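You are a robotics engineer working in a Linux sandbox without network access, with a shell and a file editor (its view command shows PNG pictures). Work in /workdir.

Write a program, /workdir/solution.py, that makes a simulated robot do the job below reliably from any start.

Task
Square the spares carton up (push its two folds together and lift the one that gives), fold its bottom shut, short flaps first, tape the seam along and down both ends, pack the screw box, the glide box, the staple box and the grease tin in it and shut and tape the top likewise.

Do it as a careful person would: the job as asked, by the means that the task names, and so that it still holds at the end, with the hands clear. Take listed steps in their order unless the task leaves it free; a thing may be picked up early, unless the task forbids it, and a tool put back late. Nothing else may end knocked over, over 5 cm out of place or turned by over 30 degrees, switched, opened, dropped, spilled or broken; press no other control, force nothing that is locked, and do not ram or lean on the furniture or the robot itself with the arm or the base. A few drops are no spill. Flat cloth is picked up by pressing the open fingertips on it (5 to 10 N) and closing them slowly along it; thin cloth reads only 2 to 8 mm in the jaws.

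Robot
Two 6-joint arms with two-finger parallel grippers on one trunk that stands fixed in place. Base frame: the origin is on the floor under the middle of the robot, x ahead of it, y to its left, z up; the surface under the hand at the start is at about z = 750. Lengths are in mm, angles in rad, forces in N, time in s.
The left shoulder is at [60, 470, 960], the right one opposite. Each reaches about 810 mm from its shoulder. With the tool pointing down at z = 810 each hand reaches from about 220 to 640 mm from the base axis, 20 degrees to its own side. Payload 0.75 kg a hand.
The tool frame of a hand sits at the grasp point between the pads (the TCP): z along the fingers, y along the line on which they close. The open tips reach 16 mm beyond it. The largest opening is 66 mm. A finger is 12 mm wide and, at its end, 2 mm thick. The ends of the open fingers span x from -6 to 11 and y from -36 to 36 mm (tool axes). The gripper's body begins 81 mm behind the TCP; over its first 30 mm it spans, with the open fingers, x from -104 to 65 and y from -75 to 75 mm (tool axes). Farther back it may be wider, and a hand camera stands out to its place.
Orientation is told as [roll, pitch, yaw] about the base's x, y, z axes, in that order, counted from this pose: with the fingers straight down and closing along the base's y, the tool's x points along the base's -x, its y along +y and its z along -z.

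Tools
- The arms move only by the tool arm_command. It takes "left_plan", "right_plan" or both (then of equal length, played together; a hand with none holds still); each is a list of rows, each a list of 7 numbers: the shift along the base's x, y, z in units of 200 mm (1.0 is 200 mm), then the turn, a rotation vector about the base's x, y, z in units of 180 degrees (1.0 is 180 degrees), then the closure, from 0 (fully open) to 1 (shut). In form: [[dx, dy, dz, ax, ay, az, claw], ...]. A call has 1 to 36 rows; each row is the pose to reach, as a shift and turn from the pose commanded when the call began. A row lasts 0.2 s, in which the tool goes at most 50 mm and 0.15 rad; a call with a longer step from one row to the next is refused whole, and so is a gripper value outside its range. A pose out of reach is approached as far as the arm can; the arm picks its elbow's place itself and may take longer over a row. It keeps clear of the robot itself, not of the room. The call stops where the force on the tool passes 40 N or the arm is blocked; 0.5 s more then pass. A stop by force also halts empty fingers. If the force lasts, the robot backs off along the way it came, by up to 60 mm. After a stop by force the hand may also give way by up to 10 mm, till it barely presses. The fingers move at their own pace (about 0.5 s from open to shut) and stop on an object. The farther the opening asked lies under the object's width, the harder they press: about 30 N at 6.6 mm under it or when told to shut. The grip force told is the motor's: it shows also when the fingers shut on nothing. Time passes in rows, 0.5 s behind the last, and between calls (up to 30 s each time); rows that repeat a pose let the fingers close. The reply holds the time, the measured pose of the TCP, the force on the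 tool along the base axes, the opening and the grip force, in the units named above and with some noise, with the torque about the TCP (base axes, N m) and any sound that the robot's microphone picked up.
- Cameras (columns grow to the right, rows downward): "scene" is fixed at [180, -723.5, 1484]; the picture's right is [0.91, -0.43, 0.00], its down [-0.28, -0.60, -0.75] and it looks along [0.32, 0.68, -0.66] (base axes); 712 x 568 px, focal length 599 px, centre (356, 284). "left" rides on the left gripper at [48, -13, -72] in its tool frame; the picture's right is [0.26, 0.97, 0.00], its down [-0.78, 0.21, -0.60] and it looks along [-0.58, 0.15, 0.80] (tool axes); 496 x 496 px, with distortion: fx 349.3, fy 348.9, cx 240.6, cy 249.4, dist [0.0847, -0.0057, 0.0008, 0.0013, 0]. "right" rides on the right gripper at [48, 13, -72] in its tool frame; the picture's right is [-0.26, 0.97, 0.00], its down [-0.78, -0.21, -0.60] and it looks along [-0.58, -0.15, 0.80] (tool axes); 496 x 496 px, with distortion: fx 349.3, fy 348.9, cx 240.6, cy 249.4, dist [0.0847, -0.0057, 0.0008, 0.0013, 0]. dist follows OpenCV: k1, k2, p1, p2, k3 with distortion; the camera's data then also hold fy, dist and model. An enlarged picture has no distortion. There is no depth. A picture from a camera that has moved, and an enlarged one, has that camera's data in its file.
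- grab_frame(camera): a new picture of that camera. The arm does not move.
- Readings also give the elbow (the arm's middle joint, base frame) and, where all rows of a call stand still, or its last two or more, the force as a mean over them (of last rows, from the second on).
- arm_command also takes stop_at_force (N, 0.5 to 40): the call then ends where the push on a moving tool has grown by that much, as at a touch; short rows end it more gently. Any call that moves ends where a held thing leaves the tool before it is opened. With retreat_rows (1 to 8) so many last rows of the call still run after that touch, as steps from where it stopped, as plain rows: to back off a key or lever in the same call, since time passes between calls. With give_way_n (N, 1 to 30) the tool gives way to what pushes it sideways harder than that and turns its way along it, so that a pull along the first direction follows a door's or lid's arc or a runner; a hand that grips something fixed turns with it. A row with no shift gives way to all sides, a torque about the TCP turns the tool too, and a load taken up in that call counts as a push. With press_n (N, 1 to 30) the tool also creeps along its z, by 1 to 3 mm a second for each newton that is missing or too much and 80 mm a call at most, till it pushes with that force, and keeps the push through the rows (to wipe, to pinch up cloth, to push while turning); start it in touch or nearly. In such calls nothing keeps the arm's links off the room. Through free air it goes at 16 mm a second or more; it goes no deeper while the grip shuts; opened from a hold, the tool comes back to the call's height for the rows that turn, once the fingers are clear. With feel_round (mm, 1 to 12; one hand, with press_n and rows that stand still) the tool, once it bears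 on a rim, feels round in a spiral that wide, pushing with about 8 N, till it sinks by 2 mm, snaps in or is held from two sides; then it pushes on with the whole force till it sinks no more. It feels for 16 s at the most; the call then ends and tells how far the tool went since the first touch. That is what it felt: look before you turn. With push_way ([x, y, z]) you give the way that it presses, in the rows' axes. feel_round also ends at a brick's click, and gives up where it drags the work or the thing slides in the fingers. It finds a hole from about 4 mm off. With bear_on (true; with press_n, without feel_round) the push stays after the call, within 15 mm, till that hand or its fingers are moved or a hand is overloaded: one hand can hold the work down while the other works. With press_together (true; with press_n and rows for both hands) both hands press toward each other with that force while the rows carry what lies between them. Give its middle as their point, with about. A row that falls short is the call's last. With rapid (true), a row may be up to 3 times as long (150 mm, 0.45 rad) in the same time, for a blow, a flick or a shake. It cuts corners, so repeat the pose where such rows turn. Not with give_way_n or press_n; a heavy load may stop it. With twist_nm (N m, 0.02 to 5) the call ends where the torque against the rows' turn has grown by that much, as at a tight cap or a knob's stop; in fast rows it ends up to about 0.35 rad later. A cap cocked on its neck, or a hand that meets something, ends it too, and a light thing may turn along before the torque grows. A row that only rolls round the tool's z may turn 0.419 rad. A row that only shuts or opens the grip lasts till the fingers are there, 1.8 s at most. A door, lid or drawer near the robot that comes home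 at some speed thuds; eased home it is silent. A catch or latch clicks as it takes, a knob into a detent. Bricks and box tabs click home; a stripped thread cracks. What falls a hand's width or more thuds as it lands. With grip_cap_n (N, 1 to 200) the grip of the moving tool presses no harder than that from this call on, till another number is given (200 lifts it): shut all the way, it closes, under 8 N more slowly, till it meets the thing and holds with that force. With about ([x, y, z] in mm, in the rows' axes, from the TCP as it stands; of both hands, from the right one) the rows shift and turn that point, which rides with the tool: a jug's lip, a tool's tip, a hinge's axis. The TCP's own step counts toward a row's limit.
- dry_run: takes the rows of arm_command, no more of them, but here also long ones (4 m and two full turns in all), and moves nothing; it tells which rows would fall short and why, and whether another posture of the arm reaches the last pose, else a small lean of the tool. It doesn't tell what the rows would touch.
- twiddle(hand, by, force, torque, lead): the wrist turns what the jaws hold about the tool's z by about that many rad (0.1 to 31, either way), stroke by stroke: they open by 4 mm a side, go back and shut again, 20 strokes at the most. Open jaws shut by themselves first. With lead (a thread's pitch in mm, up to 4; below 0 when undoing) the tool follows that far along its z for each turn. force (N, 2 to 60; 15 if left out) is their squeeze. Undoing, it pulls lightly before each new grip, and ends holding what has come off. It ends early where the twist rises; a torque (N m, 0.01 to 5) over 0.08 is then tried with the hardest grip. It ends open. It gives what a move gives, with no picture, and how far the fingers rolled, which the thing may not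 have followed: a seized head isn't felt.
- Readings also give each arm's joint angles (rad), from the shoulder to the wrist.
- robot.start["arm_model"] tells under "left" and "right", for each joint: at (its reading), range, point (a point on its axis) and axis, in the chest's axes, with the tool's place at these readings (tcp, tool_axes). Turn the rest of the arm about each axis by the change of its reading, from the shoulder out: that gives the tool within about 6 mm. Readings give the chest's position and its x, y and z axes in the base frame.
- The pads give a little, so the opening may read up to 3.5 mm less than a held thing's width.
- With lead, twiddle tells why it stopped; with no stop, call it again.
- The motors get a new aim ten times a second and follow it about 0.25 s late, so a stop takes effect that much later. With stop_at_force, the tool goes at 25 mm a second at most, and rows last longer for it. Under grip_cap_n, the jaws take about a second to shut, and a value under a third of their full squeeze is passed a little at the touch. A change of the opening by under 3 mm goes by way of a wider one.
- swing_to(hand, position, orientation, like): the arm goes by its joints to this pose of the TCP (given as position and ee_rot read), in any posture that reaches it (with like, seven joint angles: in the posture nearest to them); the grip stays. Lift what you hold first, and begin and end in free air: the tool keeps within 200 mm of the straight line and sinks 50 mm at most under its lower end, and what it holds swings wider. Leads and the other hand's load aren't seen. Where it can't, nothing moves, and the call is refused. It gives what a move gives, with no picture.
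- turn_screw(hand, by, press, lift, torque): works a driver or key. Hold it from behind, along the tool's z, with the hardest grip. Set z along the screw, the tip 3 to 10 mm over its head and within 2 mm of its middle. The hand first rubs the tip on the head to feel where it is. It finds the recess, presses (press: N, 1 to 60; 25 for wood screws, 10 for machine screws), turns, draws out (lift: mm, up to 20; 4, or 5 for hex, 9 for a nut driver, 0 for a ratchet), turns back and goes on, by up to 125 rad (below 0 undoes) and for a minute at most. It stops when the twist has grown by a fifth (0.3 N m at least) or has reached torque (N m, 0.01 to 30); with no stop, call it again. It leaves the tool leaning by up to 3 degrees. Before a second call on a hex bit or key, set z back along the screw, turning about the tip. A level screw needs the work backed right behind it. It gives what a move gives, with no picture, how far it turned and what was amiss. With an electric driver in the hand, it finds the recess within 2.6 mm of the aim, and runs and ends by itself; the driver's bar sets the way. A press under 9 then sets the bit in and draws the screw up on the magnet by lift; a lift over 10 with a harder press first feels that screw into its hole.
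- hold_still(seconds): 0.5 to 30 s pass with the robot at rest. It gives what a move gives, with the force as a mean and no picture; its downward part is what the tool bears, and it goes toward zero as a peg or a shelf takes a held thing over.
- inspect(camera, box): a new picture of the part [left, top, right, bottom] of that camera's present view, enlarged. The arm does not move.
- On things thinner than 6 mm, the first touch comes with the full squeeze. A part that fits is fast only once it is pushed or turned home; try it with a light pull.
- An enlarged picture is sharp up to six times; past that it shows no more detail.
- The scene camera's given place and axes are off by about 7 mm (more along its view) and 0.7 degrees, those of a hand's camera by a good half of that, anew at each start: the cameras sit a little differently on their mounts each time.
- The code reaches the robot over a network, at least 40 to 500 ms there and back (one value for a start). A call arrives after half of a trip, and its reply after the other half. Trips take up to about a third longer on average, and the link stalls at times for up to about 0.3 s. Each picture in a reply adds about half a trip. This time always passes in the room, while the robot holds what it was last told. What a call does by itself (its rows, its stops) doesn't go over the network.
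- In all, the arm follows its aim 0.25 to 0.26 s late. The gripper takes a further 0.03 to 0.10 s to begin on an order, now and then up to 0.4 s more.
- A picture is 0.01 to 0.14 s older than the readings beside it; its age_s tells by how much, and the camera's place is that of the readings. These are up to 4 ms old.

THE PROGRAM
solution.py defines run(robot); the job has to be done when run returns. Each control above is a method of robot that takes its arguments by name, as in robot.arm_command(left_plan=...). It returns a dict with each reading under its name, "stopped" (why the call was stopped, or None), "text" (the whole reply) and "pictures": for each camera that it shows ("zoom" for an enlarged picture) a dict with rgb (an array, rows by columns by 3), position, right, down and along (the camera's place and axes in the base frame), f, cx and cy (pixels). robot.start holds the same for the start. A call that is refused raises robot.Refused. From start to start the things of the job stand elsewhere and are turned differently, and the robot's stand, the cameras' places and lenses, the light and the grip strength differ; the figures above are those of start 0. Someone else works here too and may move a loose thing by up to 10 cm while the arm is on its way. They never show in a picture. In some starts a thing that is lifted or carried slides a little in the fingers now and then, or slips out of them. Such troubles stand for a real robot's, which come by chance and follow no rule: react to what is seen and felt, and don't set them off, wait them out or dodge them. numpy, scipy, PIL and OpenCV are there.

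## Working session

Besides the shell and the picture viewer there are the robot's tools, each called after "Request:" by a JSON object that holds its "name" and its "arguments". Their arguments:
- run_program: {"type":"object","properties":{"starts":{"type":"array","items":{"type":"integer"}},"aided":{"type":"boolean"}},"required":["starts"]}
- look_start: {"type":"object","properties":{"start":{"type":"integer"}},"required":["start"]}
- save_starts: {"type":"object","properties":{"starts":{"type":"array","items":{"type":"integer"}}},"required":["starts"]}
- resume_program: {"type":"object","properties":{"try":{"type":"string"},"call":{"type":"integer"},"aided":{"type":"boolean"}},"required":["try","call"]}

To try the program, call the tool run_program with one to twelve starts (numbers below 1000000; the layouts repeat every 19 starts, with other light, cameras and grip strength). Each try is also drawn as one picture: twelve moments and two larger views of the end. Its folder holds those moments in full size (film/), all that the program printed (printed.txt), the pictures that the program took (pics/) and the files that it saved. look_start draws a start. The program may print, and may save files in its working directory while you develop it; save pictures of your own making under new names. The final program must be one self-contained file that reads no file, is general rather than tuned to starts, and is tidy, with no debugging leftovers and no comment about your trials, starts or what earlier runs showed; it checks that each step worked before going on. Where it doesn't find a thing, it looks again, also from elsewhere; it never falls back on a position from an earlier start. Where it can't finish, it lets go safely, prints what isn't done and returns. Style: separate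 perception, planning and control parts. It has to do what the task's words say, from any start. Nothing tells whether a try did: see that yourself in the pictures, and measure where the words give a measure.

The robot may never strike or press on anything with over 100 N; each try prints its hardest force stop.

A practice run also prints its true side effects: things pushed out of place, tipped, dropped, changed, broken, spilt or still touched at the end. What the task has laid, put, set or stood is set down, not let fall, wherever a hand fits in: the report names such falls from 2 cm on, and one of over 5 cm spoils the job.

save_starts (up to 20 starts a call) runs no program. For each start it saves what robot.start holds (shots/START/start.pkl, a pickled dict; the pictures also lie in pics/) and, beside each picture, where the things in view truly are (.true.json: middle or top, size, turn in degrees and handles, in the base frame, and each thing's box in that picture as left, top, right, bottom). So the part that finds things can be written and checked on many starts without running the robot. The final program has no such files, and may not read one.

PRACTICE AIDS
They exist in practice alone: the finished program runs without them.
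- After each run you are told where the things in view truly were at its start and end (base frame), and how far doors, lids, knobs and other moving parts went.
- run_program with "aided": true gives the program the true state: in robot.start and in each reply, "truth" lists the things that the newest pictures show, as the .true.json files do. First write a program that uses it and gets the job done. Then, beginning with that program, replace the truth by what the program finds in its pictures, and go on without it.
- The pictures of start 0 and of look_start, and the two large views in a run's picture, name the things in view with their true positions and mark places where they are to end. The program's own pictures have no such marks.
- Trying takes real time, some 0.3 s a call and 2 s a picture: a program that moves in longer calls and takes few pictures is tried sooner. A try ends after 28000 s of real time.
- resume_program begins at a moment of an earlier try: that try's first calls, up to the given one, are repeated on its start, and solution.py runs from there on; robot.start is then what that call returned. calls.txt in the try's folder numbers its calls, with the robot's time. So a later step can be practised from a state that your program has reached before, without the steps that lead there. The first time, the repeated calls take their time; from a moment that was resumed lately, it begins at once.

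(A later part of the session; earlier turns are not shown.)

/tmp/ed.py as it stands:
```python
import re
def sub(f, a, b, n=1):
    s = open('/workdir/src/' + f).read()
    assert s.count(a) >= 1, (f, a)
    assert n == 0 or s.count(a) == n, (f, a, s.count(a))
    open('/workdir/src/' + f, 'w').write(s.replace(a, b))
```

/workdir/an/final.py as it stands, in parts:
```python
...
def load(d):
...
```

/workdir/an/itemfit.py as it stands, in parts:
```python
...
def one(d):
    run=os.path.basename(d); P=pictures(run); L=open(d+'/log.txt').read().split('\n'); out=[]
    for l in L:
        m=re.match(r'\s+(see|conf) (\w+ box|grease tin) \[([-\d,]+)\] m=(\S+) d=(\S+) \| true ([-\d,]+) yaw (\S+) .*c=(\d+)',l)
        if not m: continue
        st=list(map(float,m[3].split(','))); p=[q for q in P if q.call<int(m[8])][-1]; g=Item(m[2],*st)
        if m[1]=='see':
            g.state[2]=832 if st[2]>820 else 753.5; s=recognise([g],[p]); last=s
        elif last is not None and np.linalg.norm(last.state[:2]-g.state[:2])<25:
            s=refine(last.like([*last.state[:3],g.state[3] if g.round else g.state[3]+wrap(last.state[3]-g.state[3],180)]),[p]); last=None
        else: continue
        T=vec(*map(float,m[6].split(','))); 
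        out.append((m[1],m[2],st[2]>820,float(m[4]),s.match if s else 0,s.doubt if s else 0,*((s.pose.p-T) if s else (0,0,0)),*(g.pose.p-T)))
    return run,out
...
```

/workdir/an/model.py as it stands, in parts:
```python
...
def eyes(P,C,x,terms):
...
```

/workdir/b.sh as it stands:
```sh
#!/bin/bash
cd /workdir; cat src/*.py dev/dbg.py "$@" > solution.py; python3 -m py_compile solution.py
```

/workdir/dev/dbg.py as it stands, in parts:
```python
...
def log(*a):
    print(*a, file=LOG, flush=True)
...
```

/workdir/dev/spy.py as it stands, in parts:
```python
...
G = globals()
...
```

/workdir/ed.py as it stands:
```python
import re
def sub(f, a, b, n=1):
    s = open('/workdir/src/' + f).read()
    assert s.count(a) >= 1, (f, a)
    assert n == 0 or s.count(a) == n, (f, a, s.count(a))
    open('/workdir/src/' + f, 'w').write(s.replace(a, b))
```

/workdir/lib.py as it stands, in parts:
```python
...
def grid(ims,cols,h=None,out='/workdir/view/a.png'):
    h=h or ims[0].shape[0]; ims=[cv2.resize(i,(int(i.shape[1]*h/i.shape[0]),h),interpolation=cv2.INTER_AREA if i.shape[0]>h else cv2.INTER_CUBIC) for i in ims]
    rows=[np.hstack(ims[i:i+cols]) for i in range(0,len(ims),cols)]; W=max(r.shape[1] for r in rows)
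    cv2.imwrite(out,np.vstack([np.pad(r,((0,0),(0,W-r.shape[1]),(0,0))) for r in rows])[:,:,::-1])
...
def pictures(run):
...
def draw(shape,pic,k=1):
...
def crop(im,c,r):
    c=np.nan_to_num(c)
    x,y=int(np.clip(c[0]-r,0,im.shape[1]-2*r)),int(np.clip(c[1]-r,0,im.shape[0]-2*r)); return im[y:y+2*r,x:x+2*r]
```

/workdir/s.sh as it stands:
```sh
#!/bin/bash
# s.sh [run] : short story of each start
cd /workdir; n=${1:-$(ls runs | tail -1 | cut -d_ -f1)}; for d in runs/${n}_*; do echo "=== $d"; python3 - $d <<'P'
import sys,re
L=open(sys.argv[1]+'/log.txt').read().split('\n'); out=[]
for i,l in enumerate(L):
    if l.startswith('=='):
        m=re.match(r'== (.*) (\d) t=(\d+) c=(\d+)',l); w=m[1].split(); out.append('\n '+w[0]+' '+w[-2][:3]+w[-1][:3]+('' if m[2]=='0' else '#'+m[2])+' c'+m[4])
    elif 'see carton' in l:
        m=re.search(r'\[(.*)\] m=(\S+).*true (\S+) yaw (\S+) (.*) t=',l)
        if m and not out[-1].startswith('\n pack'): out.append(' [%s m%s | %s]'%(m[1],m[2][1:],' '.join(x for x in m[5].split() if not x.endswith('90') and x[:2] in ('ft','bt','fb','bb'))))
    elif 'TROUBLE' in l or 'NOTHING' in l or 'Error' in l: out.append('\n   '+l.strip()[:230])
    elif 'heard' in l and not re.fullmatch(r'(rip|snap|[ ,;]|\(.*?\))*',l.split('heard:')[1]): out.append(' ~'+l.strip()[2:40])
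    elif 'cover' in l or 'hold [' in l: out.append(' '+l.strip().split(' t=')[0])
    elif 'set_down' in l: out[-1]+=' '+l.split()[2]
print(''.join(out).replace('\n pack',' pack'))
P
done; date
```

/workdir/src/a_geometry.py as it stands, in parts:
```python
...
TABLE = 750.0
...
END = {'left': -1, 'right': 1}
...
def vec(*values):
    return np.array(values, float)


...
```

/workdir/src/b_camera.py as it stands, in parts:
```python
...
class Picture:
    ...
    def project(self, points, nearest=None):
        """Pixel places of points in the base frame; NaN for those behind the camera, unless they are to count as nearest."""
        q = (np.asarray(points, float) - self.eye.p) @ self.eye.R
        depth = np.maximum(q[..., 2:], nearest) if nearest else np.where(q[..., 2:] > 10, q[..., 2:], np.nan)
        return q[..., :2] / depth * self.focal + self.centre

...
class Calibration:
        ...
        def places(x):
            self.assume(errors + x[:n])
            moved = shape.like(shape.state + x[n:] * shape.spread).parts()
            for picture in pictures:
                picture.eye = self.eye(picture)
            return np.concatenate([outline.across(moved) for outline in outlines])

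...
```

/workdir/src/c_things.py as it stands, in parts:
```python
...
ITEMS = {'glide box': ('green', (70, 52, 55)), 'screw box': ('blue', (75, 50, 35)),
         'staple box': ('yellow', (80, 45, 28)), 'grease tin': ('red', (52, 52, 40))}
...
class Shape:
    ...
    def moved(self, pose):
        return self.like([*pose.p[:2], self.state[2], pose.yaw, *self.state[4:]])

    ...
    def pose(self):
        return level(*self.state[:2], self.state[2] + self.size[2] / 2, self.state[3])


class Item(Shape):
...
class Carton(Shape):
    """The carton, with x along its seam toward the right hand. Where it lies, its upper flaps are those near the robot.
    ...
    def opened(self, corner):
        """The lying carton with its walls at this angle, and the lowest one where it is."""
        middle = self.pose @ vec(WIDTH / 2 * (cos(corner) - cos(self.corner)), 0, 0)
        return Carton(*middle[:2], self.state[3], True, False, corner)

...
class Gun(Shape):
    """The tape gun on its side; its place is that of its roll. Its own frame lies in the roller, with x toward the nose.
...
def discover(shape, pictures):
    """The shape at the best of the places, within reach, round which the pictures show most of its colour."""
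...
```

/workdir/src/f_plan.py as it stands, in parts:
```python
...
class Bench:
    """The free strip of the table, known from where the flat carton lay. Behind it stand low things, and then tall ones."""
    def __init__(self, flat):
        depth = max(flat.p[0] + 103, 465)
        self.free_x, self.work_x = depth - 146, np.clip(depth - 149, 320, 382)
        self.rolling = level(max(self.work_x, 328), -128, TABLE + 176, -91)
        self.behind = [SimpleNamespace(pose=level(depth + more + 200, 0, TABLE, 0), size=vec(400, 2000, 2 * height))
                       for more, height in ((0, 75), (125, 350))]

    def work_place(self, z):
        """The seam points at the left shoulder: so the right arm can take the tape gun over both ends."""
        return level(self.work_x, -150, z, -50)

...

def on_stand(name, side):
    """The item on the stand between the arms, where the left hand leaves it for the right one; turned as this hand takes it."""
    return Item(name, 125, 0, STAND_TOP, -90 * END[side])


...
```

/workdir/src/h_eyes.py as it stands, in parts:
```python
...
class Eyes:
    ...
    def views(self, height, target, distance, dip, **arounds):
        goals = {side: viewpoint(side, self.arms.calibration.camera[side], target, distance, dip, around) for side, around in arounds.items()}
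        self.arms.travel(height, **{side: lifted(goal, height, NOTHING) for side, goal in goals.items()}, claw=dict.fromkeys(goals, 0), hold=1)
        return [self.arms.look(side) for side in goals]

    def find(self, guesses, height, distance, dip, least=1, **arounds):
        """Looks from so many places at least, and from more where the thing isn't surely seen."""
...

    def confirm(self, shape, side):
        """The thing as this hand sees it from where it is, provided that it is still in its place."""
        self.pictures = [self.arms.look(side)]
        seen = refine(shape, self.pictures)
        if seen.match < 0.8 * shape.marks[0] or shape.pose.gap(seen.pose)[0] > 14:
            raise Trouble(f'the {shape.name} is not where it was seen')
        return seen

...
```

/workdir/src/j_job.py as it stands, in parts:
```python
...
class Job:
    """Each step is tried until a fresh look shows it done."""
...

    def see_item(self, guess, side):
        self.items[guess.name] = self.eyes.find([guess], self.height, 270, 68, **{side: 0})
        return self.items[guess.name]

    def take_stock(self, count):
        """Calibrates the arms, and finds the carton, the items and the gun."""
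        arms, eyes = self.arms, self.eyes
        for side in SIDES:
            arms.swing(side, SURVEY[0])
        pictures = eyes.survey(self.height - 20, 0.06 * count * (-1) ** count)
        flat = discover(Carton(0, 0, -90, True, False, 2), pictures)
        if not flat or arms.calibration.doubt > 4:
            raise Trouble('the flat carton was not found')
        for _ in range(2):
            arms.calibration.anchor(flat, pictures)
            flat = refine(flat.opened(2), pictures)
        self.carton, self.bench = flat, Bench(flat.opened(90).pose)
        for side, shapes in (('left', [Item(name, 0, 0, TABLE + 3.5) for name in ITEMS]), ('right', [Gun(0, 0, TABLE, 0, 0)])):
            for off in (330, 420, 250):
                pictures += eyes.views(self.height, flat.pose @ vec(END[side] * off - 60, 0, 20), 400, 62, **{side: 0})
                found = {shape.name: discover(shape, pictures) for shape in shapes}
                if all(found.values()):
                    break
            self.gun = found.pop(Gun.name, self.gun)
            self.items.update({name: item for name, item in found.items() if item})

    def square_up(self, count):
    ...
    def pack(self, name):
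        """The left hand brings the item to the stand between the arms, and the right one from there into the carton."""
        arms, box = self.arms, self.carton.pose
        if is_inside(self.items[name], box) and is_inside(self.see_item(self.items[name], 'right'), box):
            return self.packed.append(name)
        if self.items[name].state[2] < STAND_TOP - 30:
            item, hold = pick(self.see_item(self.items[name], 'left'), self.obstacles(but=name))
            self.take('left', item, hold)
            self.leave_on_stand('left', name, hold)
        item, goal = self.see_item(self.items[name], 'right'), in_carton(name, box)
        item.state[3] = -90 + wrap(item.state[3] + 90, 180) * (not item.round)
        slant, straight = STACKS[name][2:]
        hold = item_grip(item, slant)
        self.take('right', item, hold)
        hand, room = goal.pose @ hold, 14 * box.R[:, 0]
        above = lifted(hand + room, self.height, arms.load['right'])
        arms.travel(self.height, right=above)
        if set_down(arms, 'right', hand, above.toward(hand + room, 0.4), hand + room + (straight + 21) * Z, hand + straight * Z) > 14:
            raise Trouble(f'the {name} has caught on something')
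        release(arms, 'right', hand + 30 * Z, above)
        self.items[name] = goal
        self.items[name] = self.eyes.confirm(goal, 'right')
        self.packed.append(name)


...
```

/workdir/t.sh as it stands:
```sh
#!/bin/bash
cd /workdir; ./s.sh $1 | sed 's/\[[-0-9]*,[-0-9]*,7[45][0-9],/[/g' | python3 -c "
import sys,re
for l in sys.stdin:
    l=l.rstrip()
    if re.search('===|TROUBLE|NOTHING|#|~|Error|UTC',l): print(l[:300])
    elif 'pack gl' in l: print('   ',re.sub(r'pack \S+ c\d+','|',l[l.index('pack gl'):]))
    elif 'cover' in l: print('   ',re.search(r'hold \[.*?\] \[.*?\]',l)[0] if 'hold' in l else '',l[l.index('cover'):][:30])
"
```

```bash
cd /workdir && cat > an/disc.py <<'E'
from lib import *
sys.path.insert(0,'/workdir/an')
from multiprocessing import Pool
import final
def one(d):
    P=pictures(os.path.basename(d)) if os.path.exists(d+'/rec.pkl') else final.load(d)[0]
    r=[discover(Item(n,0,0,TABLE+3.5),P[:17]) for n in ITEMS]; k=next(i for i in range(17,25) if P[i].side=='right'); r.append(discover(Gun(0,0,TABLE,0,0),P[:k+1]))
    im=crop(draw(r[3],P[16],2),2*P[16].project(r[3].pose.p),110) if r[3] else np.zeros((220,220,3),np.uint8)
    return os.path.basename(d),[round(float(s.match),2) if s else 0 for s in r],im
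if __name__=='__main__':
    R=Pool(2).map(one,[d for r in sys.argv[1:] for d in sorted(glob.glob(f'/workdir/runs/{r}*'))])
    print('; '.join('%s %s'%(n[9:],m) for n,m,_ in R)); print(np.min([m for _,m,_ in R],0)); grid([r[2] for r in R][:16],8,200)
E
time ./py an/disc.py 086 087
```

```text
52 [0.85, 0.55, 0.78, 0.6, 0.79]; 57 [0.66, 0.78, 0.76, 0.8, 0.8]; 59 [0.64, 0.71, 0.83, 0.7, 0.86]; 60 [0.69, 0.68, 0.81, 0.91, 0.86]; 63 [0.79, 0.8, 0.82, 0.9, 0.88]; 66 [0.67, 0.79, 0.6, 0.75, 0.83]; 67 [0.6, 0.69, 0.69, 0.68, 0.79]; 68 [0.72, 0.74, 0.77, 0.77, 0.86]; 71 [0.87, 0.7, 0.77, 0.65, 0.79]; 72 [0.72, 0.75, 0.76, 0.88, 0.88]; 73 [0.61, 0.69, 0.75, 0.76, 0.87]; 74 [0.84, 0.76, 0.8, 0.77, 0.86]; 75 [0.58, 0.77, 0.73, 0.79, 0.77]; 76 [0.67, 0.78, 0.78, 0.79, 0.81]; 77 [0.65, 0.75, 0.78, 0.7, 0.83]
[0.58 0.55 0.6  0.6  0.77]
real	1m41.788s
user	2m59.025s
sys	0m8.843s
```

View /workdir/view/a.png

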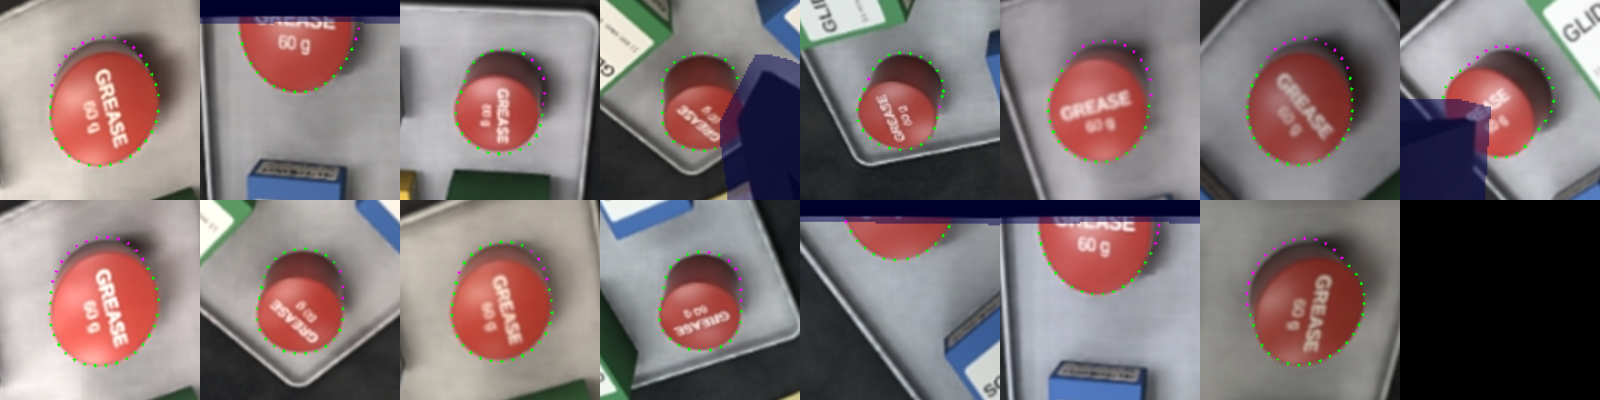

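```bash
cd /workdir && grep -H "left the tool" runs/0[6-8]*/log.txt | grep TROUBLE | sed 's/runs\///; s/\/log.txt//; s/Slip(.stopped in//; s/the held thing left.*t=/t=/' | cut -c1-170; grep -H "does not hold" runs/0[7-8]*/log.txt | cut -c1-200 | head; echo; grep -h "TROUBLE" runs/08[2-6]*/log.txt | cut -c1-170
```

```text
074_start3:   TROUBLE  row 9 (right hand): t=390 c=164 @ move:1110 < go:1118 < take_gun:1364 < tape:1603 < <lambda>:1472
074_start3:   TROUBLE  row 7 (left hand): t=937 c=419 @ move:1110 < travel:1132 < leave_on_stand:1626 < pack:1637 < <lambda>:1466 < <lambda>:1472
074_start3:   TROUBLE  row 4 (left hand): t=1047 c=485 @ move:1110 < go:1118 < take_item:1415 < take:1622 < pack:1636 < <lambda>:1466 < <lambda>:1472
076_start0:   TROUBLE  row 2 (left hand): t=232 c=103 @ move:1105 < fold_short_flaps:1322 < fold:1584 < <lambda>:1467
076_start0:   TROUBLE  row 3 (right hand): t=268 c=122 @ move:1105 < fold_short_flaps:1322 < fold:1584 < <lambda>:1467
076_start13:   TROUBLE  row 2 (right hand): t=378 c=166 @ move:1105 < fold_short_flaps:1322 < fold:1584 < <lambda>:1467
076_start2:   TROUBLE  row 2 (left hand): t=250 c=105 @ move:1105 < fold_short_flaps:1322 < fold:1584 < <lambda>:1467
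076_start2:   TROUBLE  row 3 (right hand): t=286 c=122 @ move:1105 < fold_short_flaps:1322 < fold:1584 < <lambda>:1467
079_start13:   TROUBLE  row 4 (left hand): t=867 c=403 @ move:1129 < go:1137 < take_item:1444 < take:1652 < pack:1666 < <lambda>:1495 < <lambda>:1501
085_start53:   TROUBLE  row 4 (left hand): t=929 c=424 @ move:1143 < go:1151 < take_item:1469 < take:1675 < pack:1689 < <lambda>:1520 < <lambda>:1526

   TROUBLE Trouble('left hand out of reach, approached as far as the arm can') t=569 c=250 @ move:1143 < together:1148 < slide:1338 < place:1629
   TROUBLE Trouble('stopped in row 14 (right hand): the force on the tool passed its limit at 40 N (the readings are from after the stop); the commanded pose is  t=549 c=
   TROUBLE Trouble('stopped in row 14 (right hand): the force on the tool passed its limit at 42 N (the readings are from after the stop); the commanded pose is  t=613 c=
   TROUBLE Trouble('stopped in row 14 (right hand): the force on the tool passed its limit at 40 N (the readings are from after the stop); the commanded pose is  t=677 c=
   TROUBLE Slip('stopped in row 4 (left hand): the held thing left the tool; the commanded pose is now the measured one') t=929 c=424 @ move:1143 < go:1151 < take_item:14
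   TROUBLE Trouble('the tape gun is not where it was seen') t=1121 c=511 @ confirm:1247 < fetch_gun:1669 < tape:1683 < <lambda>:1535
```

```bash
cd /workdir && grep -B6 -A9 "TROUBLE Slip" runs/074_start3/log.txt | cut -c1-190; grep -A6 "TROUBLE Slip" runs/079_start13/log.txt runs/085_start53/log.txt -h | cut -c1-190
```

```text
    fold_long_flaps done   t=360 c=151
    see carton [320,-150,748,-47,89,88,88,47,52] m=0.81 d=0.4 So | true 321,-153,874 yaw -48 lbf87 lw90 fbf47 bbf47 rbf87 btf7 t=364 c=155
== tape the bottom 0 t=364 c=155
    see tape gun [449,-518,750,2] m=0.85 d=0.8 | true 444,-520,779 yaw 1.0 t=370 c=157
    conf tape gun [448,-519,749,2] m=0.61 d=0.4 | true 444,-520,779 yaw 1.0 t=380 c=160
      ! stopped 390.1 stopped in row 9 (right hand): the held thing left the tool; the commanded pose is now the measured one
   TROUBLE Slip('stopped in row 9 (right hand): the held thing left the tool; the commanded pose is now the measured one') t=390 c=164 @ move:1110 < go:1118 < take_gun:1364 < tape:1603 < <la
     t=390 | l p=249,34,1159 e=0,0,0 a=0.0 F=5,-10,9 o=65.7 | r p=388,-549,856 e=0,0,0 a=0.0 F=2,-1,4 o=0.0
    see carton [321,-150,748,-47,89,88,88,47,51] m=0.83 d=0.4 So | true 321,-153,874 yaw -48 lbf87 lw90 fbf47 bbf47 rbf87 btf7 t=413 c=174
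== tape the bottom 1 t=413 c=174
    see tape gun [449,-520,750,2] m=0.85 d=0.8 | true 444,-523,779 yaw 1.0 t=419 c=176
    conf tape gun [448,-521,749,2] m=0.59 d=0.4 | true 444,-523,779 yaw 1.0 t=429 c=179
      ! stopped 439.1 stopped in row 11 (right hand): the force on the tool passed its limit at 40 N (the readings are from after the stop); t
   TROUBLE Trouble('stopped in row 11 (right hand): the force on the tool passed its limit at 40 N (the readings are from after the stop); the commanded pose is  t=439 c=183 @ move:1110 < go
     t=439 | l p=249,33,1150 e=0,0,0 a=0.0 F=-6,13,-10 o=65.7 | r p=400,-551,882 e=0,0,0 a=0.0 F=3,-1,1 o=22.4
    see carton [320,-150,748,-47,89,88,88,47,46] m=0.84 d=0.4 So | true 321,-153,874 yaw -48 lbf87 lw90 fbf47 bbf47 rbf87 btf7 t=463 c=193
--
    set_down done -1.4  t=910 c=402
    see carton [319,-160,747,-60,90,-5,-6,-19,-15] m=0.84 d=0.4 Sc | true 319,-161,800 yaw -61 lbf90 lw90 fbf90 ftf-17 bbf90 rbf90 btf-15 t=918 c=409
== pack the staple box 0 t=918 c=409
    see staple box [318,340,753,-70] m=0.79 d=0.8 | true 324,336,768 yaw -71 t=924 c=411
    conf staple box [319,338,753,110] m=0.78 d=0.2 | true 324,336,768 yaw -71 t=928 c=413
      ! stopped 936.6 stopped in row 7 (left hand): the held thing left the tool; the commanded pose is now the measured one
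   TROUBLE Slip('stopped in row 7 (left hand): the held thing left the tool; the commanded pose is now the measured one') t=937 c=419 @ move:1110 < travel:1132 < leave_on_stand:1626 < pack:1
     t=937 | l p=327,303,974 e=0,0,0 a=0.0 F=10,-6,1 o=0.1 | r p=293,-362,1077 e=0,0,0 a=0.0 F=0,1,0 o=65.9
    see carton [319,-160,748,-60,90,-5,-5,-19,-15] m=0.84 d=0.4 Sc | true 319,-161,800 yaw -61 lbf90 lw90 fbf90 ftf-17 bbf90 rbf90 btf-15 t=953 c=428
== pack the staple box 1 t=953 c=428
    see staple box [310,337,752,-77] m=0.94 d=0.7 | true 316,334,768 yaw -77 t=959 c=430
    conf staple box [310,336,753,103] m=0.77 d=0.2 | true 316,334,768 yaw -77 t=963 c=432
      !  left hand out of reach, approached as far as the arm can row 2 (row 2: the arm would meet the robot's body; short by 3.0 mm and 0.0 rad)
    set_down done -0.2  t=985 c=446
    see staple box [125,6,833,-90] m=0.73 d=0.7 | true 128,1,847 yaw 269 t=995 c=451
    conf staple box [126,-1,834,-90] m=0.97 d=0.5 | true 128,1,847 yaw 269 t=998 c=453
    set_down done -2.6  t=1021 c=469
    see carton [319,-160,748,-60,90,-5,-5,-19,-15] m=0.83 d=0.4 Sc | true 319,-161,800 yaw -61 lbf90 lw90 fbf90 ftf-17 bbf90 rbf90 btf-15 t=1030 c=476
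== pack the grease tin 0 t=1030 c=476
    see grease tin [440,275,752,-1] m=0.84 d=0.9 | true 445,270,774 yaw -161 t=1035 c=478
    conf grease tin [440,276,751,179] m=0.79 d=0.3 | true 445,270,774 yaw -161 t=1039 c=480
      ! stopped 1047.0 stopped in row 4 (left hand): the held thing left the tool; the commanded pose is now the measured one
   TROUBLE Slip('stopped in row 4 (left hand): the held thing left the tool; the commanded pose is now the measured one') t=1047 c=485 @ move:1110 < go:1118 < take_item:1415 < take:1622 < pa
     t=1047 | l p=441,275,857 e=0,0,0 a=0.0 F=-2,2,-1 o=0.0 | r p=293,-360,1082 e=0,0,0 a=0.0 F=0,0,1 o=66.0
    see carton [319,-159,748,-60,90,-5,-6,-19,-15] m=0.84 d=0.4 Sc | true 319,-161,800 yaw -61 lbf90 lw90 fbf90 ftf-17 bbf90 rbf90 btf-15 t=1064 c=494
== pack the grease tin 1 t=1064 c=494
    see grease tin [444,280,751,0] m=0.86 d=0.9 | true 449,276,774 yaw -159 t=1069 c=496
    conf grease tin [444,281,751,-178] m=0.79 d=0.3 | true 449,276,774 yaw -159 t=1073 c=498
    set_down done 1.9  t=1095 c=511
    see grease tin [125,-1,831,-95] m=0.93 d=0.8 | true 127,-1,853 yaw 112 t=1104 c=516
    conf grease tin [125,-1,831,-96] m=0.85 d=0.3 | true 127,-1,853 yaw 112 t=1107 c=518
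    set_down done -4.6  t=1132 c=534
   TROUBLE Slip('stopped in row 4 (left hand): the held thing left the tool; the commanded pose is now the measured one') t=867 c=403 @ move:1129 < go:1137 < take_item:1444 < take:1652 < pac
     t=867 | l p=406,306,861 e=0,0,0 a=0.0 F=0,1,0 o=0.1 | r p=404,-362,1078 e=0,0,0 a=0.0 F=4,1,1 o=65.5
    see carton [389,-160,747,-51,88,-4,-5,-19,-18] m=0.79 d=0.4 Sc | true 392,-161,800 yaw -51 lbf90 fbf90 lw91 ftf-18 bbf90 btf-18 rbf90 t=887 c=414
== pack the grease tin 1 t=887 c=414
    see grease tin [413,314,752,4] m=0.79 d=0.9 | true 416,311,774 yaw 117 t=892 c=416
    conf grease tin [412,314,752,154] m=0.67 d=0.4 | true 416,311,774 yaw 117 t=896 c=418
    set_down done -2.2  t=918 c=431
--
   TROUBLE Slip('stopped in row 4 (left hand): the held thing left the tool; the commanded pose is now the measured one') t=929 c=424 @ move:1143 < go:1151 < take_item:1469 < take:1675 < pac
     t=929 | l p=266,245,851 e=0,0,0 a=0.0 F=3,-3,0 o=0.0 | r p=364,-348,1083 e=0,0,0 a=0.0 F=1,1,2 o=65.4
    see carton [324,-150,746,-54,92,-4,-3,-19,-18] m=0.82 d=0.4 Sc | true 326,-147,800 yaw -54 lw88 ftf-19 lbf90 fbf90 btf-18 bbf90 rbf90 t=948 c=435
== pack the staple box 1 t=948 c=435
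    see staple box [265,244,753,-77] m=0.72 d=0.7 | true 262,249,768 yaw -77 t=955 c=437
    conf staple box [263,249,754,103] m=0.96 d=0.2 | true 262,249,768 yaw -77 t=958 c=439
    set_down done 5.7  t=974 c=449
```

```bash
cd /workdir && cat > /tmp/e.py <<'E'
from ed import sub
sub('j_job.py','''    def see_item(self, guess, side):
        self.items[guess.name] = self.eyes.find([guess], self.height, 270, 68, **{side: 0})
        return self.items[guess.name]
''','''    def see_item(self, name, side):
        """One that is not near its place is looked for on the table, for the next try."""
        try:
            self.items[name] = self.eyes.find([self.items[name]], self.height, 270, 68, **{side: 0})
        except Trouble:
            self.items.update(self.eyes.look_about([on_table(name)], self.height, 'left', self.bench.places('left'), []))
            raise
        return self.items[name]
''',1)
sub('j_job.py','''        for side, shapes in (('left', [Item(name, 0, 0, TABLE + 3.5) for name in ITEMS]), ('right', [Gun(0, 0, TABLE, 0, 0)])):
            for off in (330, 420, 250):
                pictures += eyes.views(self.height, flat.pose @ vec(END[side] * off - 60, 0, 20), 400, 62, **{side: 0})
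                found = {shape.name: discover(shape, pictures) for shape in shapes}
                if all(found.values()):
                    break
            self.gun = found.pop(Gun.name, self.gun)
            self.items.update({name: item for name, item in found.items() if item})
''','''        self.items.update(eyes.look_about([on_table(name) for name in ITEMS], self.height, 'left', self.bench.places('left'), pictures))
        self.gun = eyes.look_about([Gun(0, 0, TABLE, 0, 0)], self.height, 'right', self.bench.places('right'), pictures).get(Gun.name, self.gun)
''',1)
sub('j_job.py','self.see_item(self.items[name], ','self.see_item(name, ',3)
sub('h_eyes.py','''    def confirm(self''','''    def look_about(self, shapes, height, side, places, earlier):
        """Looks at one place after the other till all these things are found, near by or in the earlier pictures too."""
        found, self.pictures = {}, []
        for place in places:
            self.pictures += self.views(height, place, 400, 62, **{side: 0})
            for shape in shapes:
                found[shape.name] = found.get(shape.name) or discover(shape, earlier + self.pictures) or discover(shape, self.pictures)
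            if all(found.values()):
                break
        return {name: shape for name, shape in found.items() if shape}

    def confirm(self''',1)
sub('f_plan.py','''def on_stand(name''','''def on_table(name):
    """The item somewhere on the table, or in the tray."""
    return Item(name, 0, 0, TABLE + 3.5)


def on_stand(name''',1)
sub('f_plan.py','''    def work_place(self, z):''','''    def places(self, side):
        """Where to look for things on this side."""
        return [self.flat @ vec(END[side] * off + 15, 0, -53) for off in (330, 420, 250, 130)]

    def work_place(self, z):''',1)
sub('f_plan.py','''        depth = max(flat.p[0] + 103, 465)
''','''        self.flat, depth = flat, max(flat.p[0] + 103, 465)
''',1)
E
./py /tmp/e.py; cat > /tmp/m.py <<'E'
from lib import *
f=Carton(400,-150,-95,True,False,2); B=Bench(f.opened(90).pose)
print(f.pose@vec(-330-60,0,20),B.places('left')[0],f.pose@vec(330-60,0,20),B.places('right')[0])
E
./py /tmp/m.py
```

```text
[433.99 238.52 776.12] [433.99 238.47 775.5 ] [ 376.47 -418.97  776.12] [ 376.46 -419.02  775.5 ]
```

```bash
cd /workdir && cat > /tmp/e.py <<'E'
from ed import sub
sub('h_eyes.py','''        """Looks at one place after the other till all these things are found, near by or in the earlier pictures too."""
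        found, self.pictures = {}, []
        for place in places:
            self.pictures += self.views(height, place, 400, 62, **{side: 0})
            for shape in shapes:
                found[shape.name] = found.get(shape.name) or discover(shape, earlier + self.pictures) or discover(shape, self.pictures)
            if all(found.values()):
                break
''','''        """Looks at one place after the other, and adds to the earlier pictures, till several show all these things."""
        found, self.pictures = {}, list(earlier)
        for place in places:
            self.pictures += self.views(height, place, 400, 62, **{side: 0})
            found = {shape.name: discover(shape, self.pictures) for shape in shapes}
            if len(self.pictures) > 1 and all(found.values()):
                break
''',1)
sub('j_job.py','''        self.items.update(eyes.look_about([on_table(name) for name in ITEMS], self.height, 'left', self.bench.places('left'), pictures))
        self.gun = eyes.look_about([Gun(0, 0, TABLE, 0, 0)], self.height, 'right', self.bench.places('right'), pictures).get(Gun.name, self.gun)
''','''        for side, shapes in (('left', [on_table(name) for name in ITEMS]), ('right', [Gun(0, 0, TABLE, 0, 0)])):
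            found = eyes.look_about(shapes, self.height, side, self.bench.places(side), [] if count % 2 else pictures)
            self.gun = found.pop(Gun.name, self.gun)
            self.items.update(found)
''',1)
E
./py /tmp/e.py; cat > /tmp/w2.py <<'E'
TLOG=0
_see=Job.see_item
def _lost(self,name,side):
    if name in ('glide box','grease tin') and side=='left' and name not in G.setdefault('LOST',[]):
        LOST.append(name); self.items[name]=self.items[name].moved(self.items[name].pose+vec(0,-420,0)); log('   (test: guess moved away)')
    return _see(self,name,side)
Job.see_item=_lost
E
./b.sh dev/spy.py /tmp/w2.py && echo built
```

```text
built
```

Request:
{"name": "run_program", "arguments": {"starts": [78,79,80,81], "aided": true}}

```text
start 78: the program ran to its end; ended at 1156 s after 602 calls; force stops 0; side effects: none; picture: runs/088_start78/film.png
truly, at the start (base frame, mm): screw box middle [327.0, 243.0, 771.0], turned -12.0 degrees; spares carton inside top [298.0, 28.0, 828.0], turned -91.0 degrees; glide box middle [438.0, 325.0, 781.0], turned -12.0 degrees; staple box middle [417.0, 226.0, 768.0], turned -12.0 degrees; grease tin middle [348.0, 344.0, 774.0], turned -12.0 degrees; spares carton left wall middle [341.0, 62.0, 758.0], turned to 2.0 degrees (shut 90.0, open 0.0); spares carton back wall middle [337.0, -123.0, 761.0], turned to 178.0 degrees (shut 90.0, open 0.0); spares carton front top flap middle [427.0, 25.0, 752.0], turned to 0.0 degrees (shut 90.0, open 0.0); spares carton left top flap middle [424.0, 60.0, 758.0], turned to 0.0 degrees (shut 90.0, open 0.0); spares carton front bottom flap middle [254.0, 29.0, 752.0], turned to 0.0 degrees (shut 90.0, open 0.0); spares carton left bottom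 flap middle [259.0, 64.0, 758.0], turned to 0.0 degrees (shut 90.0, open 0.0); spares carton back top flap middle [424.0, -125.0, 761.0], turned to 0.0 degrees (shut 90.0, open 0.0); spares carton back bottom flap middle [251.0, -121.0, 761.0], turned to 0.0 degrees (shut 90.0, open 0.0); spares carton right wall middle [337.0, -159.0, 754.0], turned to 2.0 degrees (shut 90.0, open 0.0); spares carton right bottom flap middle [254.0, -157.0, 754.0], turned to -0.0 degrees (shut 90.0, open 0.0); picking tray middle [382.0, 284.0, 757.0], turned -12.0 degrees
truly, at the end (base frame, mm): spares carton middle [384.0, -104.0, 800.0], turned -54.0 degrees; spares carton right top flap middle [366.0, -212.0, 844.0], turned to 90.1 degrees (shut 90.0, open 0.0); spares carton front top flap middle [353.0, -126.0, 848.0], turned to 90.3 degrees (shut 90.0, open 0.0)
truly, parts that move: spares carton left wall turns from 90 (shut) to 0 (open) degrees: 2 at the start, 2 to 135 on the way, 87.5 at the end; spares carton back wall turns from 90 (shut) to 0 (open) degrees: 178 at the start, 45 to 178 on the way, 92.5 at the end; spares carton front top flap turns from 90 (shut) to 0 (open) degrees: 0 at the start, -39.5 to 90.3 on the way, 90.3 at the end; spares carton left top flap turns from 90 (shut) to 0 (open) degrees: 0 at the start, 0 to 92 on the way, 90 at the end; spares carton front bottom flap turns from 90 (shut) to 0 (open) degrees: 0 at the start, 0 to 90.3 on the way, 90 at the end; spares carton left bottom flap turns from 90 (shut) to 0 (open) degrees: 0 at the start, 0 to 158.1 on the way, 89.7 at the end; spares carton back top flap turns from 90 (shut) to 0 (open) degrees: 0 at the start, -39.5 to 90.3 on the way, 90.1 at the end; spares carton back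 bottom flap turns from 90 (shut) to 0 (open) degrees: 0 at the start, 0 to 90.3 on the way, 90 at the end
Trouble on try 1 to pack the glide box: the glide box was not found
Trouble on try 1 to pack the grease tin: the grease tin was not found
The carton is packed, shut and taped.

start 79: the program ran to its end; ended at 1367 s after 609 calls; force stops 0; side effects: none; picture: runs/088_start79/film.png
truly, at the start (base frame, mm): spares carton middle [350.0, -94.0, 752.0], turned -89.0 degrees; screw box middle [410.0, 369.0, 771.0], turned -161.0 degrees; spares carton inside top [308.0, -95.0, 828.0], turned -89.0 degrees; glide box middle [358.0, 240.0, 781.0], turned -161.0 degrees; staple box middle [324.0, 336.0, 768.0], turned -161.0 degrees; grease tin middle [445.0, 270.0, 774.0], turned -161.0 degrees; spares carton left wall middle [349.0, -59.0, 758.0], turned to 2.0 degrees (shut 90.0, open 0.0); spares carton left bottom flap middle [267.0, -61.0, 758.0], turned to 0.0 degrees (shut 90.0, open 0.0); spares carton left top flap middle [432.0, -57.0, 758.0], turned to 0.0 degrees (shut 90.0, open 0.0); spares carton front bottom flap middle [264.0, -96.0, 752.0], turned to 0.0 degrees (shut 90.0, open 0.0); spares carton front top flap middle [436.0, -92.0, 752.0], turned to 0.0 degrees (shut 90.0, open 0.0); picking tray middle [384.0, 304.0, 757.0], turned -161.0 degrees; spares carton back wall middle [354.0, -244.0, 761.0], turned to 178.0 degrees (shut 90.0, open 0.0); spares carton back bottom flap middle [268.0, -246.0, 761.0], turned to 0.0 degrees (shut 90.0, open 0.0); spares carton back top flap middle [440.0, -242.0, 761.0], turned to 0.0 degrees (shut 90.0, open 0.0); screw middle [586.0, 24.0, 821.0], turned -90.0 degrees
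truly, at the end (base frame, mm): spares carton middle [385.0, -103.0, 800.0], turned -55.0 degrees; spares carton right top flap middle [364.0, -210.0, 844.0], turned to 90.2 degrees (shut 90.0, open 0.0)
truly, parts that move: spares carton left wall turns from 90 (shut) to 0 (open) degrees: 2 at the start, 2 to 135 on the way, 87.5 at the end; spares carton left bottom flap turns from 90 (shut) to 0 (open) degrees: 0 at the start, 0 to 157.3 on the way, 89.7 at the end; spares carton left top flap turns from 90 (shut) to 0 (open) degrees: 0 at the start, 0 to 92.1 on the way, 90 at the end; spares carton front bottom flap turns from 90 (shut) to 0 (open) degrees: 0 at the start, 0 to 90.3 on the way, 90 at the end; spares carton front top flap turns from 90 (shut) to 0 (open) degrees: 0 at the start, -40.2 to 90.3 on the way, 90.3 at the end; spares carton back wall turns from 90 (shut) to 0 (open) degrees: 178 at the start, 45 to 178 on the way, 92.5 at the end; spares carton back bottom flap turns from 90 (shut) to 0 (open) degrees: 0 at the start, 0 to 90.4 on the way, 90 at the end; spares carton back top flap turns from 90 (shut) to 0 (open) degrees: 0 at the start, -39.9 to 90.3 on the way, 90.1 at the end
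Trouble on try 1 to pack the glide box: the glide box was not found
Trouble on try 1 to pack the grease tin: the grease tin was not found
The carton is packed, shut and taped.

start 80: the program ran to its end; ended at 1137 s after 612 calls; force stops 0; side effects: none; picture: runs/088_start80/film.png
truly, at the start (base frame, mm): spares carton middle [407.0, -150.0, 752.0], turned -100.0 degrees; screw box middle [355.0, 193.0, 771.0], turned -11.0 degrees; spares carton inside top [365.0, -143.0, 828.0], turned -100.0 degrees; glide box middle [465.0, 278.0, 781.0], turned -11.0 degrees; staple box middle [446.0, 178.0, 768.0], turned -11.0 degrees; grease tin middle [375.0, 296.0, 774.0], turned -11.0 degrees; spares carton left bottom flap middle [332.0, -101.0, 758.0], turned to 0.0 degrees (shut 90.0, open 0.0); spares carton front bottom flap middle [322.0, -135.0, 752.0], turned to 0.0 degrees (shut 90.0, open 0.0); spares carton left wall middle [413.0, -116.0, 758.0], turned to 2.0 degrees (shut 90.0, open 0.0); spares carton back bottom flap middle [295.0, -282.0, 761.0], turned to 0.0 degrees (shut 90.0, open 0.0); picking tray middle [410.0, 236.0, 757.0], turned -11.0 degrees; spares carton left top flap middle [494.0, -131.0, 758.0], turned to 0.0 degrees (shut 90.0, open 0.0); spares carton back wall middle [379.0, -298.0, 761.0], turned to 178.0 degrees (shut 90.0, open 0.0); spares carton right bottom flap middle [292.0, -317.0, 754.0], turned to -0.0 degrees (shut 90.0, open 0.0); spares carton front top flap middle [492.0, -166.0, 752.0], turned to 0.0 degrees (shut 90.0, open 0.0); spares carton right wall middle [373.0, -332.0, 754.0], turned to 2.0 degrees (shut 90.0, open 0.0)
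truly, at the end (base frame, mm): spares carton middle [423.0, -105.0, 800.0], turned -54.0 degrees; spares carton right top flap middle [404.0, -211.0, 844.0], turned to 90.1 degrees (shut 90.0, open 0.0); spares carton front top flap middle [392.0, -127.0, 848.0], turned to 90.3 degrees (shut 90.0, open 0.0); spares carton back top flap middle [331.0, -175.0, 848.0], turned to 90.1 degrees (shut 90.0, open 0.0)
truly, parts that move: spares carton left bottom flap turns from 90 (shut) to 0 (open) degrees: 0 at the start, 0 to 163.3 on the way, 89.7 at the end; spares carton front bottom flap turns from 90 (shut) to 0 (open) degrees: 0 at the start, 0 to 90.4 on the way, 90 at the end; spares carton left wall turns from 90 (shut) to 0 (open) degrees: 2 at the start, 2 to 135 on the way, 88.8 at the end; spares carton back bottom flap turns from 90 (shut) to 0 (open) degrees: 0 at the start, 0 to 90.4 on the way, 90 at the end; spares carton left top flap turns from 90 (shut) to 0 (open) degrees: 0 at the start, 0 to 92.1 on the way, 90 at the end; spares carton back wall turns from 90 (shut) to 0 (open) degrees: 178 at the start, 45 to 178 on the way, 91.2 at the end; spares carton right bottom flap turns from 90 (shut) to 0 (open) degrees: -0 at the start, -0 to 160.2 on the way, 89.7 at the end; spares carton front top flap turns from 90 (shut) to 0 (open) degrees: 0 at the start, -44 to 90.3 on the way, 90.3 at the end
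Trouble on try 1 to pack the glide box: the glide box was not found
Trouble on try 1 to pack the grease tin: the grease tin was not found
The carton is packed, shut and taped.

start 81: the program ran to its end; ended at 1216 s after 638 calls; force stops 0; side effects: none; picture: runs/088_start81/film.png
truly, at the start (base frame, mm): screw box middle [484.0, 350.0, 771.0], turned -180.0 degrees; spares carton inside top [403.0, -64.0, 828.0], turned -93.0 degrees; glide box middle [393.0, 246.0, 781.0], turned -180.0 degrees; staple box middle [392.0, 348.0, 768.0], turned -180.0 degrees; grease tin middle [485.0, 246.0, 774.0], turned -180.0 degrees; picking tray middle [439.0, 298.0, 757.0], turned -180.0 degrees; spares carton left bottom flap middle [364.0, -26.0, 758.0], turned to 0.0 degrees (shut 90.0, open 0.0); spares carton front bottom flap middle [359.0, -61.0, 752.0], turned to 0.0 degrees (shut 90.0, open 0.0); spares carton back bottom flap middle [351.0, -211.0, 761.0], turned to 0.0 degrees (shut 90.0, open 0.0); spares carton left wall middle [447.0, -31.0, 758.0], turned to 2.0 degrees (shut 90.0, open 0.0); spares carton right bottom flap middle [353.0, -246.0, 754.0], turned to -0.0 degrees (shut 90.0, open 0.0); spares carton back wall middle [437.0, -215.0, 761.0], turned to 178.0 degrees (shut 90.0, open 0.0); spares carton right wall middle [435.0, -251.0, 754.0], turned to 2.0 degrees (shut 90.0, open 0.0); spares carton left top flap middle [529.0, -35.0, 758.0], turned to 0.0 degrees (shut 90.0, open 0.0); spares carton front top flap middle [531.0, -70.0, 752.0], turned to 0.0 degrees (shut 90.0, open 0.0); cross-head screwdriver middle [666.0, 250.0, 764.0], turned -95.0 degrees
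truly, at the end (base frame, mm): spares carton middle [448.0, -102.0, 800.0], turned -54.0 degrees; spares carton right top flap middle [430.0, -211.0, 843.0], turned to 91.0 degrees (shut 90.0, open 0.0); spares carton back top flap middle [359.0, -175.0, 848.0], turned to 90.1 degrees (shut 90.0, open 0.0); spares carton front top flap middle [417.0, -125.0, 848.0], turned to 90.3 degrees (shut 90.0, open 0.0)
truly, parts that move: spares carton left bottom flap turns from 90 (shut) to 0 (open) degrees: 0 at the start, 0 to 157.6 on the way, 89.7 at the end; spares carton front bottom flap turns from 90 (shut) to 0 (open) degrees: 0 at the start, 0 to 90.3 on the way, 90 at the end; spares carton back bottom flap turns from 90 (shut) to 0 (open) degrees: 0 at the start, 0 to 90.3 on the way, 90 at the end; spares carton left wall turns from 90 (shut) to 0 (open) degrees: 2 at the start, 2 to 135 on the way, 87.5 at the end; spares carton right bottom flap turns from 90 (shut) to 0 (open) degrees: -0 at the start, -0 to 158.8 on the way, 89.7 at the end; spares carton back wall turns from 90 (shut) to 0 (open) degrees: 178 at the start, 45 to 178 on the way, 92.5 at the end; spares carton right wall turns from 90 (shut) to 0 (open) degrees: 2 at the start, 2 to 135 on the way, 87.5 at the end; spares carton left top flap turns from 90 (shut) to 0 (open) degrees: 0 at the start, 0 to 92 on the way, 90 at the end
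Trouble on try 1 to square the carton up: the fold has not given
Trouble on try 1 to pack the glide box: the glide box was not found
Trouble on try 1 to pack the grease tin: the grease tin was not found
The carton is packed, shut and taped.
```

```bash
cd /workdir && ./t.sh; sed -i 's/08\[2-6\]/088/' /tmp/m.py; grep -h -A9 "test: guess" runs/088_start78/log.txt | cut -c1-150
```

```text
=== runs/088_start78
    hold [-202.3, 33.1, -10.7] [-0.9, -1.2, 1.4] cover [1.0, 1.0, 1.0]
    |
   see NOTHING glide box [79] m=0.68 d=0.5 t=638 c=304
   see NOTHING glide box [79] m=0.68 d=0.5 t=641 c=306
   see NOTHING glide box [79] m=0.68 d=0.5 t=645 c=308
   TROUBLE Trouble('the glide box was not found') t=652 c=312 @ find:1262 < see_item:1630 < _lost:1931 < pack:1750 < <lambda>:1560 < <lambda>:1567 [-54,92,-4,-3,-18,-16 m.84 | ftf-17 btf-17] pack glibox#1 c319 -1.1 -3.0 pack stabox c365 -2.1 -1.5 pack gretin c412
   see NOTHING grease tin [-7] m=0.73 d=0.7 t=823 c=414
   see NOTHING grease tin [-7] m=0.73 d=0.7 t=826 c=416
   see NOTHING grease tin [-7] m=0.73 d=0.7 t=829 c=418
   TROUBLE Trouble('the grease tin was not found') t=837 c=422 @ find:1262 < see_item:1630 < _lost:1931 < pack:1750 < <lambda>:1560 < <lambda>:1567 [-54,92,-4,-3,-18,-16 m.83 | ftf-17 btf-17] pack gretin#1 c429 -0.5 -2.7
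    hold [-203.7, 34.1, -12.3] [-0.4, -0.1, 2.5] cover [1.0, 1.0, 1.0]
=== runs/088_start79
    hold [-201.4, 33.2, -12.5] [0.6, -0.9, -0.1] cover [1.0, 1.0, 1.0]
    |
   see NOTHING glide box [-71] m=0.70 d=0.4 t=759 c=312
   see NOTHING glide box [-71] m=0.70 d=0.4 t=763 c=314
   see NOTHING glide box [-71] m=0.70 d=0.4 t=767 c=316
   TROUBLE Trouble('the glide box was not found') t=775 c=320 @ find:1262 < see_item:1630 < _lost:1931 < pack:1750 < <lambda>:1560 < <lambda>:1567 [-55,92,-4,-5,-19,-17 m.76 | ftf-18 btf-17] pack glibox#1 c327 0.3 4.2 pack stabox c371 0.7 -1.8 pack gretin c417
   see NOTHING grease tin [-1] m=0.90 d=0.5 t=961 c=419
   see NOTHING grease tin [-1] m=0.90 d=0.5 t=964 c=421
   see NOTHING grease tin [-1] m=0.90 d=0.5 t=968 c=423
   TROUBLE Trouble('the grease tin was not found') t=977 c=427 @ find:1262 < see_item:1630 < _lost:1931 < pack:1750 < <lambda>:1560 < <lambda>:1567 [-55,92,-5,-5,-19,-17 m.77 | ftf-18 btf-17] pack gretin#1 c434 1.2 -4.1
    hold [-197.2, 34.2, -9.0] [-1.0, -2.9, 0.5] cover [1.0, 1.0, 1.0]
=== runs/088_start80
    hold [-196.6, 34.9, -9.5] [0.6, -2.3, 0.4] cover [1.0, 1.0, 1.0]
    |
   see NOTHING glide box [79] m=0.78 d=0.4 t=643 c=313
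   see NOTHING glide box [79] m=0.78 d=0.4 t=646 c=315
   see NOTHING glide box [79] m=0.78 d=0.4 t=649 c=317
   TROUBLE Trouble('the glide box was not found') t=654 c=321 @ find:1262 < see_item:1630 < _lost:1931 < pack:1750 < <lambda>:1560 < <lambda>:1567 [-54,91,-4,-5,-22,-17 m.82 | ftf-20 btf-17] pack glibox#1 c328 0.3 -1.6 pack stabox c375 0.3 -2.4 pack gretin c420
   see NOTHING grease tin [-3] m=0.76 d=0.5 t=810 c=422
   see NOTHING grease tin [-3] m=0.76 d=0.5 t=813 c=424
   see NOTHING grease tin [-3] m=0.76 d=0.5 t=816 c=426
   TROUBLE Trouble('the grease tin was not found') t=821 c=430 @ find:1262 < see_item:1630 < _lost:1931 < pack:1750 < <lambda>:1560 < <lambda>:1567 [-54,91,-5,-6,-22,-17 m.83 | ftf-20 btf-17] pack gretin#1 c437 -0.6 -2.9
    hold [-201.0, 34.6, -11.1] [0.2, -0.4, 0.3] cover [1.0, 1.0, 1.0]
=== runs/088_start81
   TROUBLE Trouble('the fold has not given') t=109 c=53 @ lift_fold:1329 < square_up:1660 [-91,2,-4,2,0,1 m.94 | ]
 square carup#1 c60 [-90,78,0,-2,0,-2 m.93 | ]
    hold [-201.1, 33.9, -14.3] [1.1, -0.7, 0.8] cover [1.0, 1.0, 1.0]
    |
   see NOTHING glide box [-90] m=0.73 d=0.3 t=703 c=339
   see NOTHING glide box [-90] m=0.73 d=0.3 t=706 c=341
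   see NOTHING glide box [-90] m=0.73 d=0.3 t=710 c=343
   TROUBLE Trouble('the glide box was not found') t=717 c=347 @ find:1262 < see_item:1630 < _lost:1931 < pack:1750 < <lambda>:1560 < <lambda>:1567 [-54,92,-4,-3,-16,-17 m.84 | ftf-15 btf-18] pack glibox#1 c354 -3.1 -0.6 pack stabox c400 -2.0 -1.3 pack gretin c446
   see NOTHING grease tin [1] m=0.93 d=0.4 t=879 c=448
   see NOTHING grease tin [1] m=0.93 d=0.4 t=882 c=450
   see NOTHING grease tin [1] m=0.93 d=0.4 t=885 c=452
   TROUBLE Trouble('the grease tin was not found') t=891 c=456 @ find:1262 < see_item:1630 < _lost:1931 < pack:1750 < <lambda>:1560 < <lambda>:1567 [-54,92,-3,-3,-16,-17 m.85 | ftf-15 btf-18] pack gretin#1 c463 -2.6 -3.5
    hold [-201.3, 33.1, -15.5] [1.8, 0.9, 2.3] cover [1.0, 1.0, 1.0]
   (test: guess moved away)
    see NOTHING glide box [436,-89,753,79] m=0.68 d=0.5 t=638 c=304
    see NOTHING glide box [436,-89,753,79] m=0.68 d=0.5 t=641 c=306
    see NOTHING glide box [436,-89,753,79] m=0.68 d=0.5 t=645 c=308
    disc glide box [436,331,753,78] m=0.93 d=1.5 | true 438,325,781 yaw 78
    disc glide box [436,331,753,78] m=0.82 d=1.3 | true 438,325,781 yaw 78
   TROUBLE Trouble('the glide box was not found') t=652 c=312 @ find:1262 < see_item:1630 < _lost:1931 < pack:1750 < <lambda>:1560 < <lambda>:1567
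     t=652 | l p=211,452,1055 e=0,0,-1 a=0.2 F=5,-1,3 o=65.7 | r p=360,-338,1071 e=-4,1,0 a=0.3 F=4,1,0 o=65.7
    see carton [324,-149,747,-54,92,-4,-3,-18,-16] m=0.84 d=0.4 Sc | true 323,-152,800 yaw -54 lw88 ftf-17 fbf90 lbf90 btf-17 bbf90 rbf90 t=668 c=319
== pack the glide box 1 t=668 c=319
--
   (test: guess moved away)
    see NOTHING grease tin [345,-70,753,-7] m=0.73 d=0.7 t=823 c=414
    see NOTHING grease tin [345,-70,753,-7] m=0.73 d=0.7 t=826 c=416
    see NOTHING grease tin [345,-70,753,-7] m=0.73 d=0.7 t=829 c=418
    disc grease tin [346,349,753,-4] m=0.84 d=1.7 | true 348,344,774 yaw -12
    disc grease tin [346,349,753,-2] m=0.87 d=1.3 | true 348,344,774 yaw -12
   TROUBLE Trouble('the grease tin was not found') t=837 c=422 @ find:1262 < see_item:1630 < _lost:1931 < pack:1750 < <lambda>:1560 < <lambda>:1567
     t=837 | l p=211,452,1055 e=0,0,-1 a=0.3 F=6,-1,3 o=66.0 | r p=361,-339,1071 e=-3,-1,1 a=0.1 F=4,1,0 o=65.9
    see carton [324,-149,747,-54,92,-4,-3,-18,-16] m=0.83 d=0.4 Sc | true 323,-152,800 yaw -54 lw88 ftf-17 fbf90 lbf90 btf-17 bbf90 rbf90 t=852 c=429
== pack the grease tin 1 t=852 c=429
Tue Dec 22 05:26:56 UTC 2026
```

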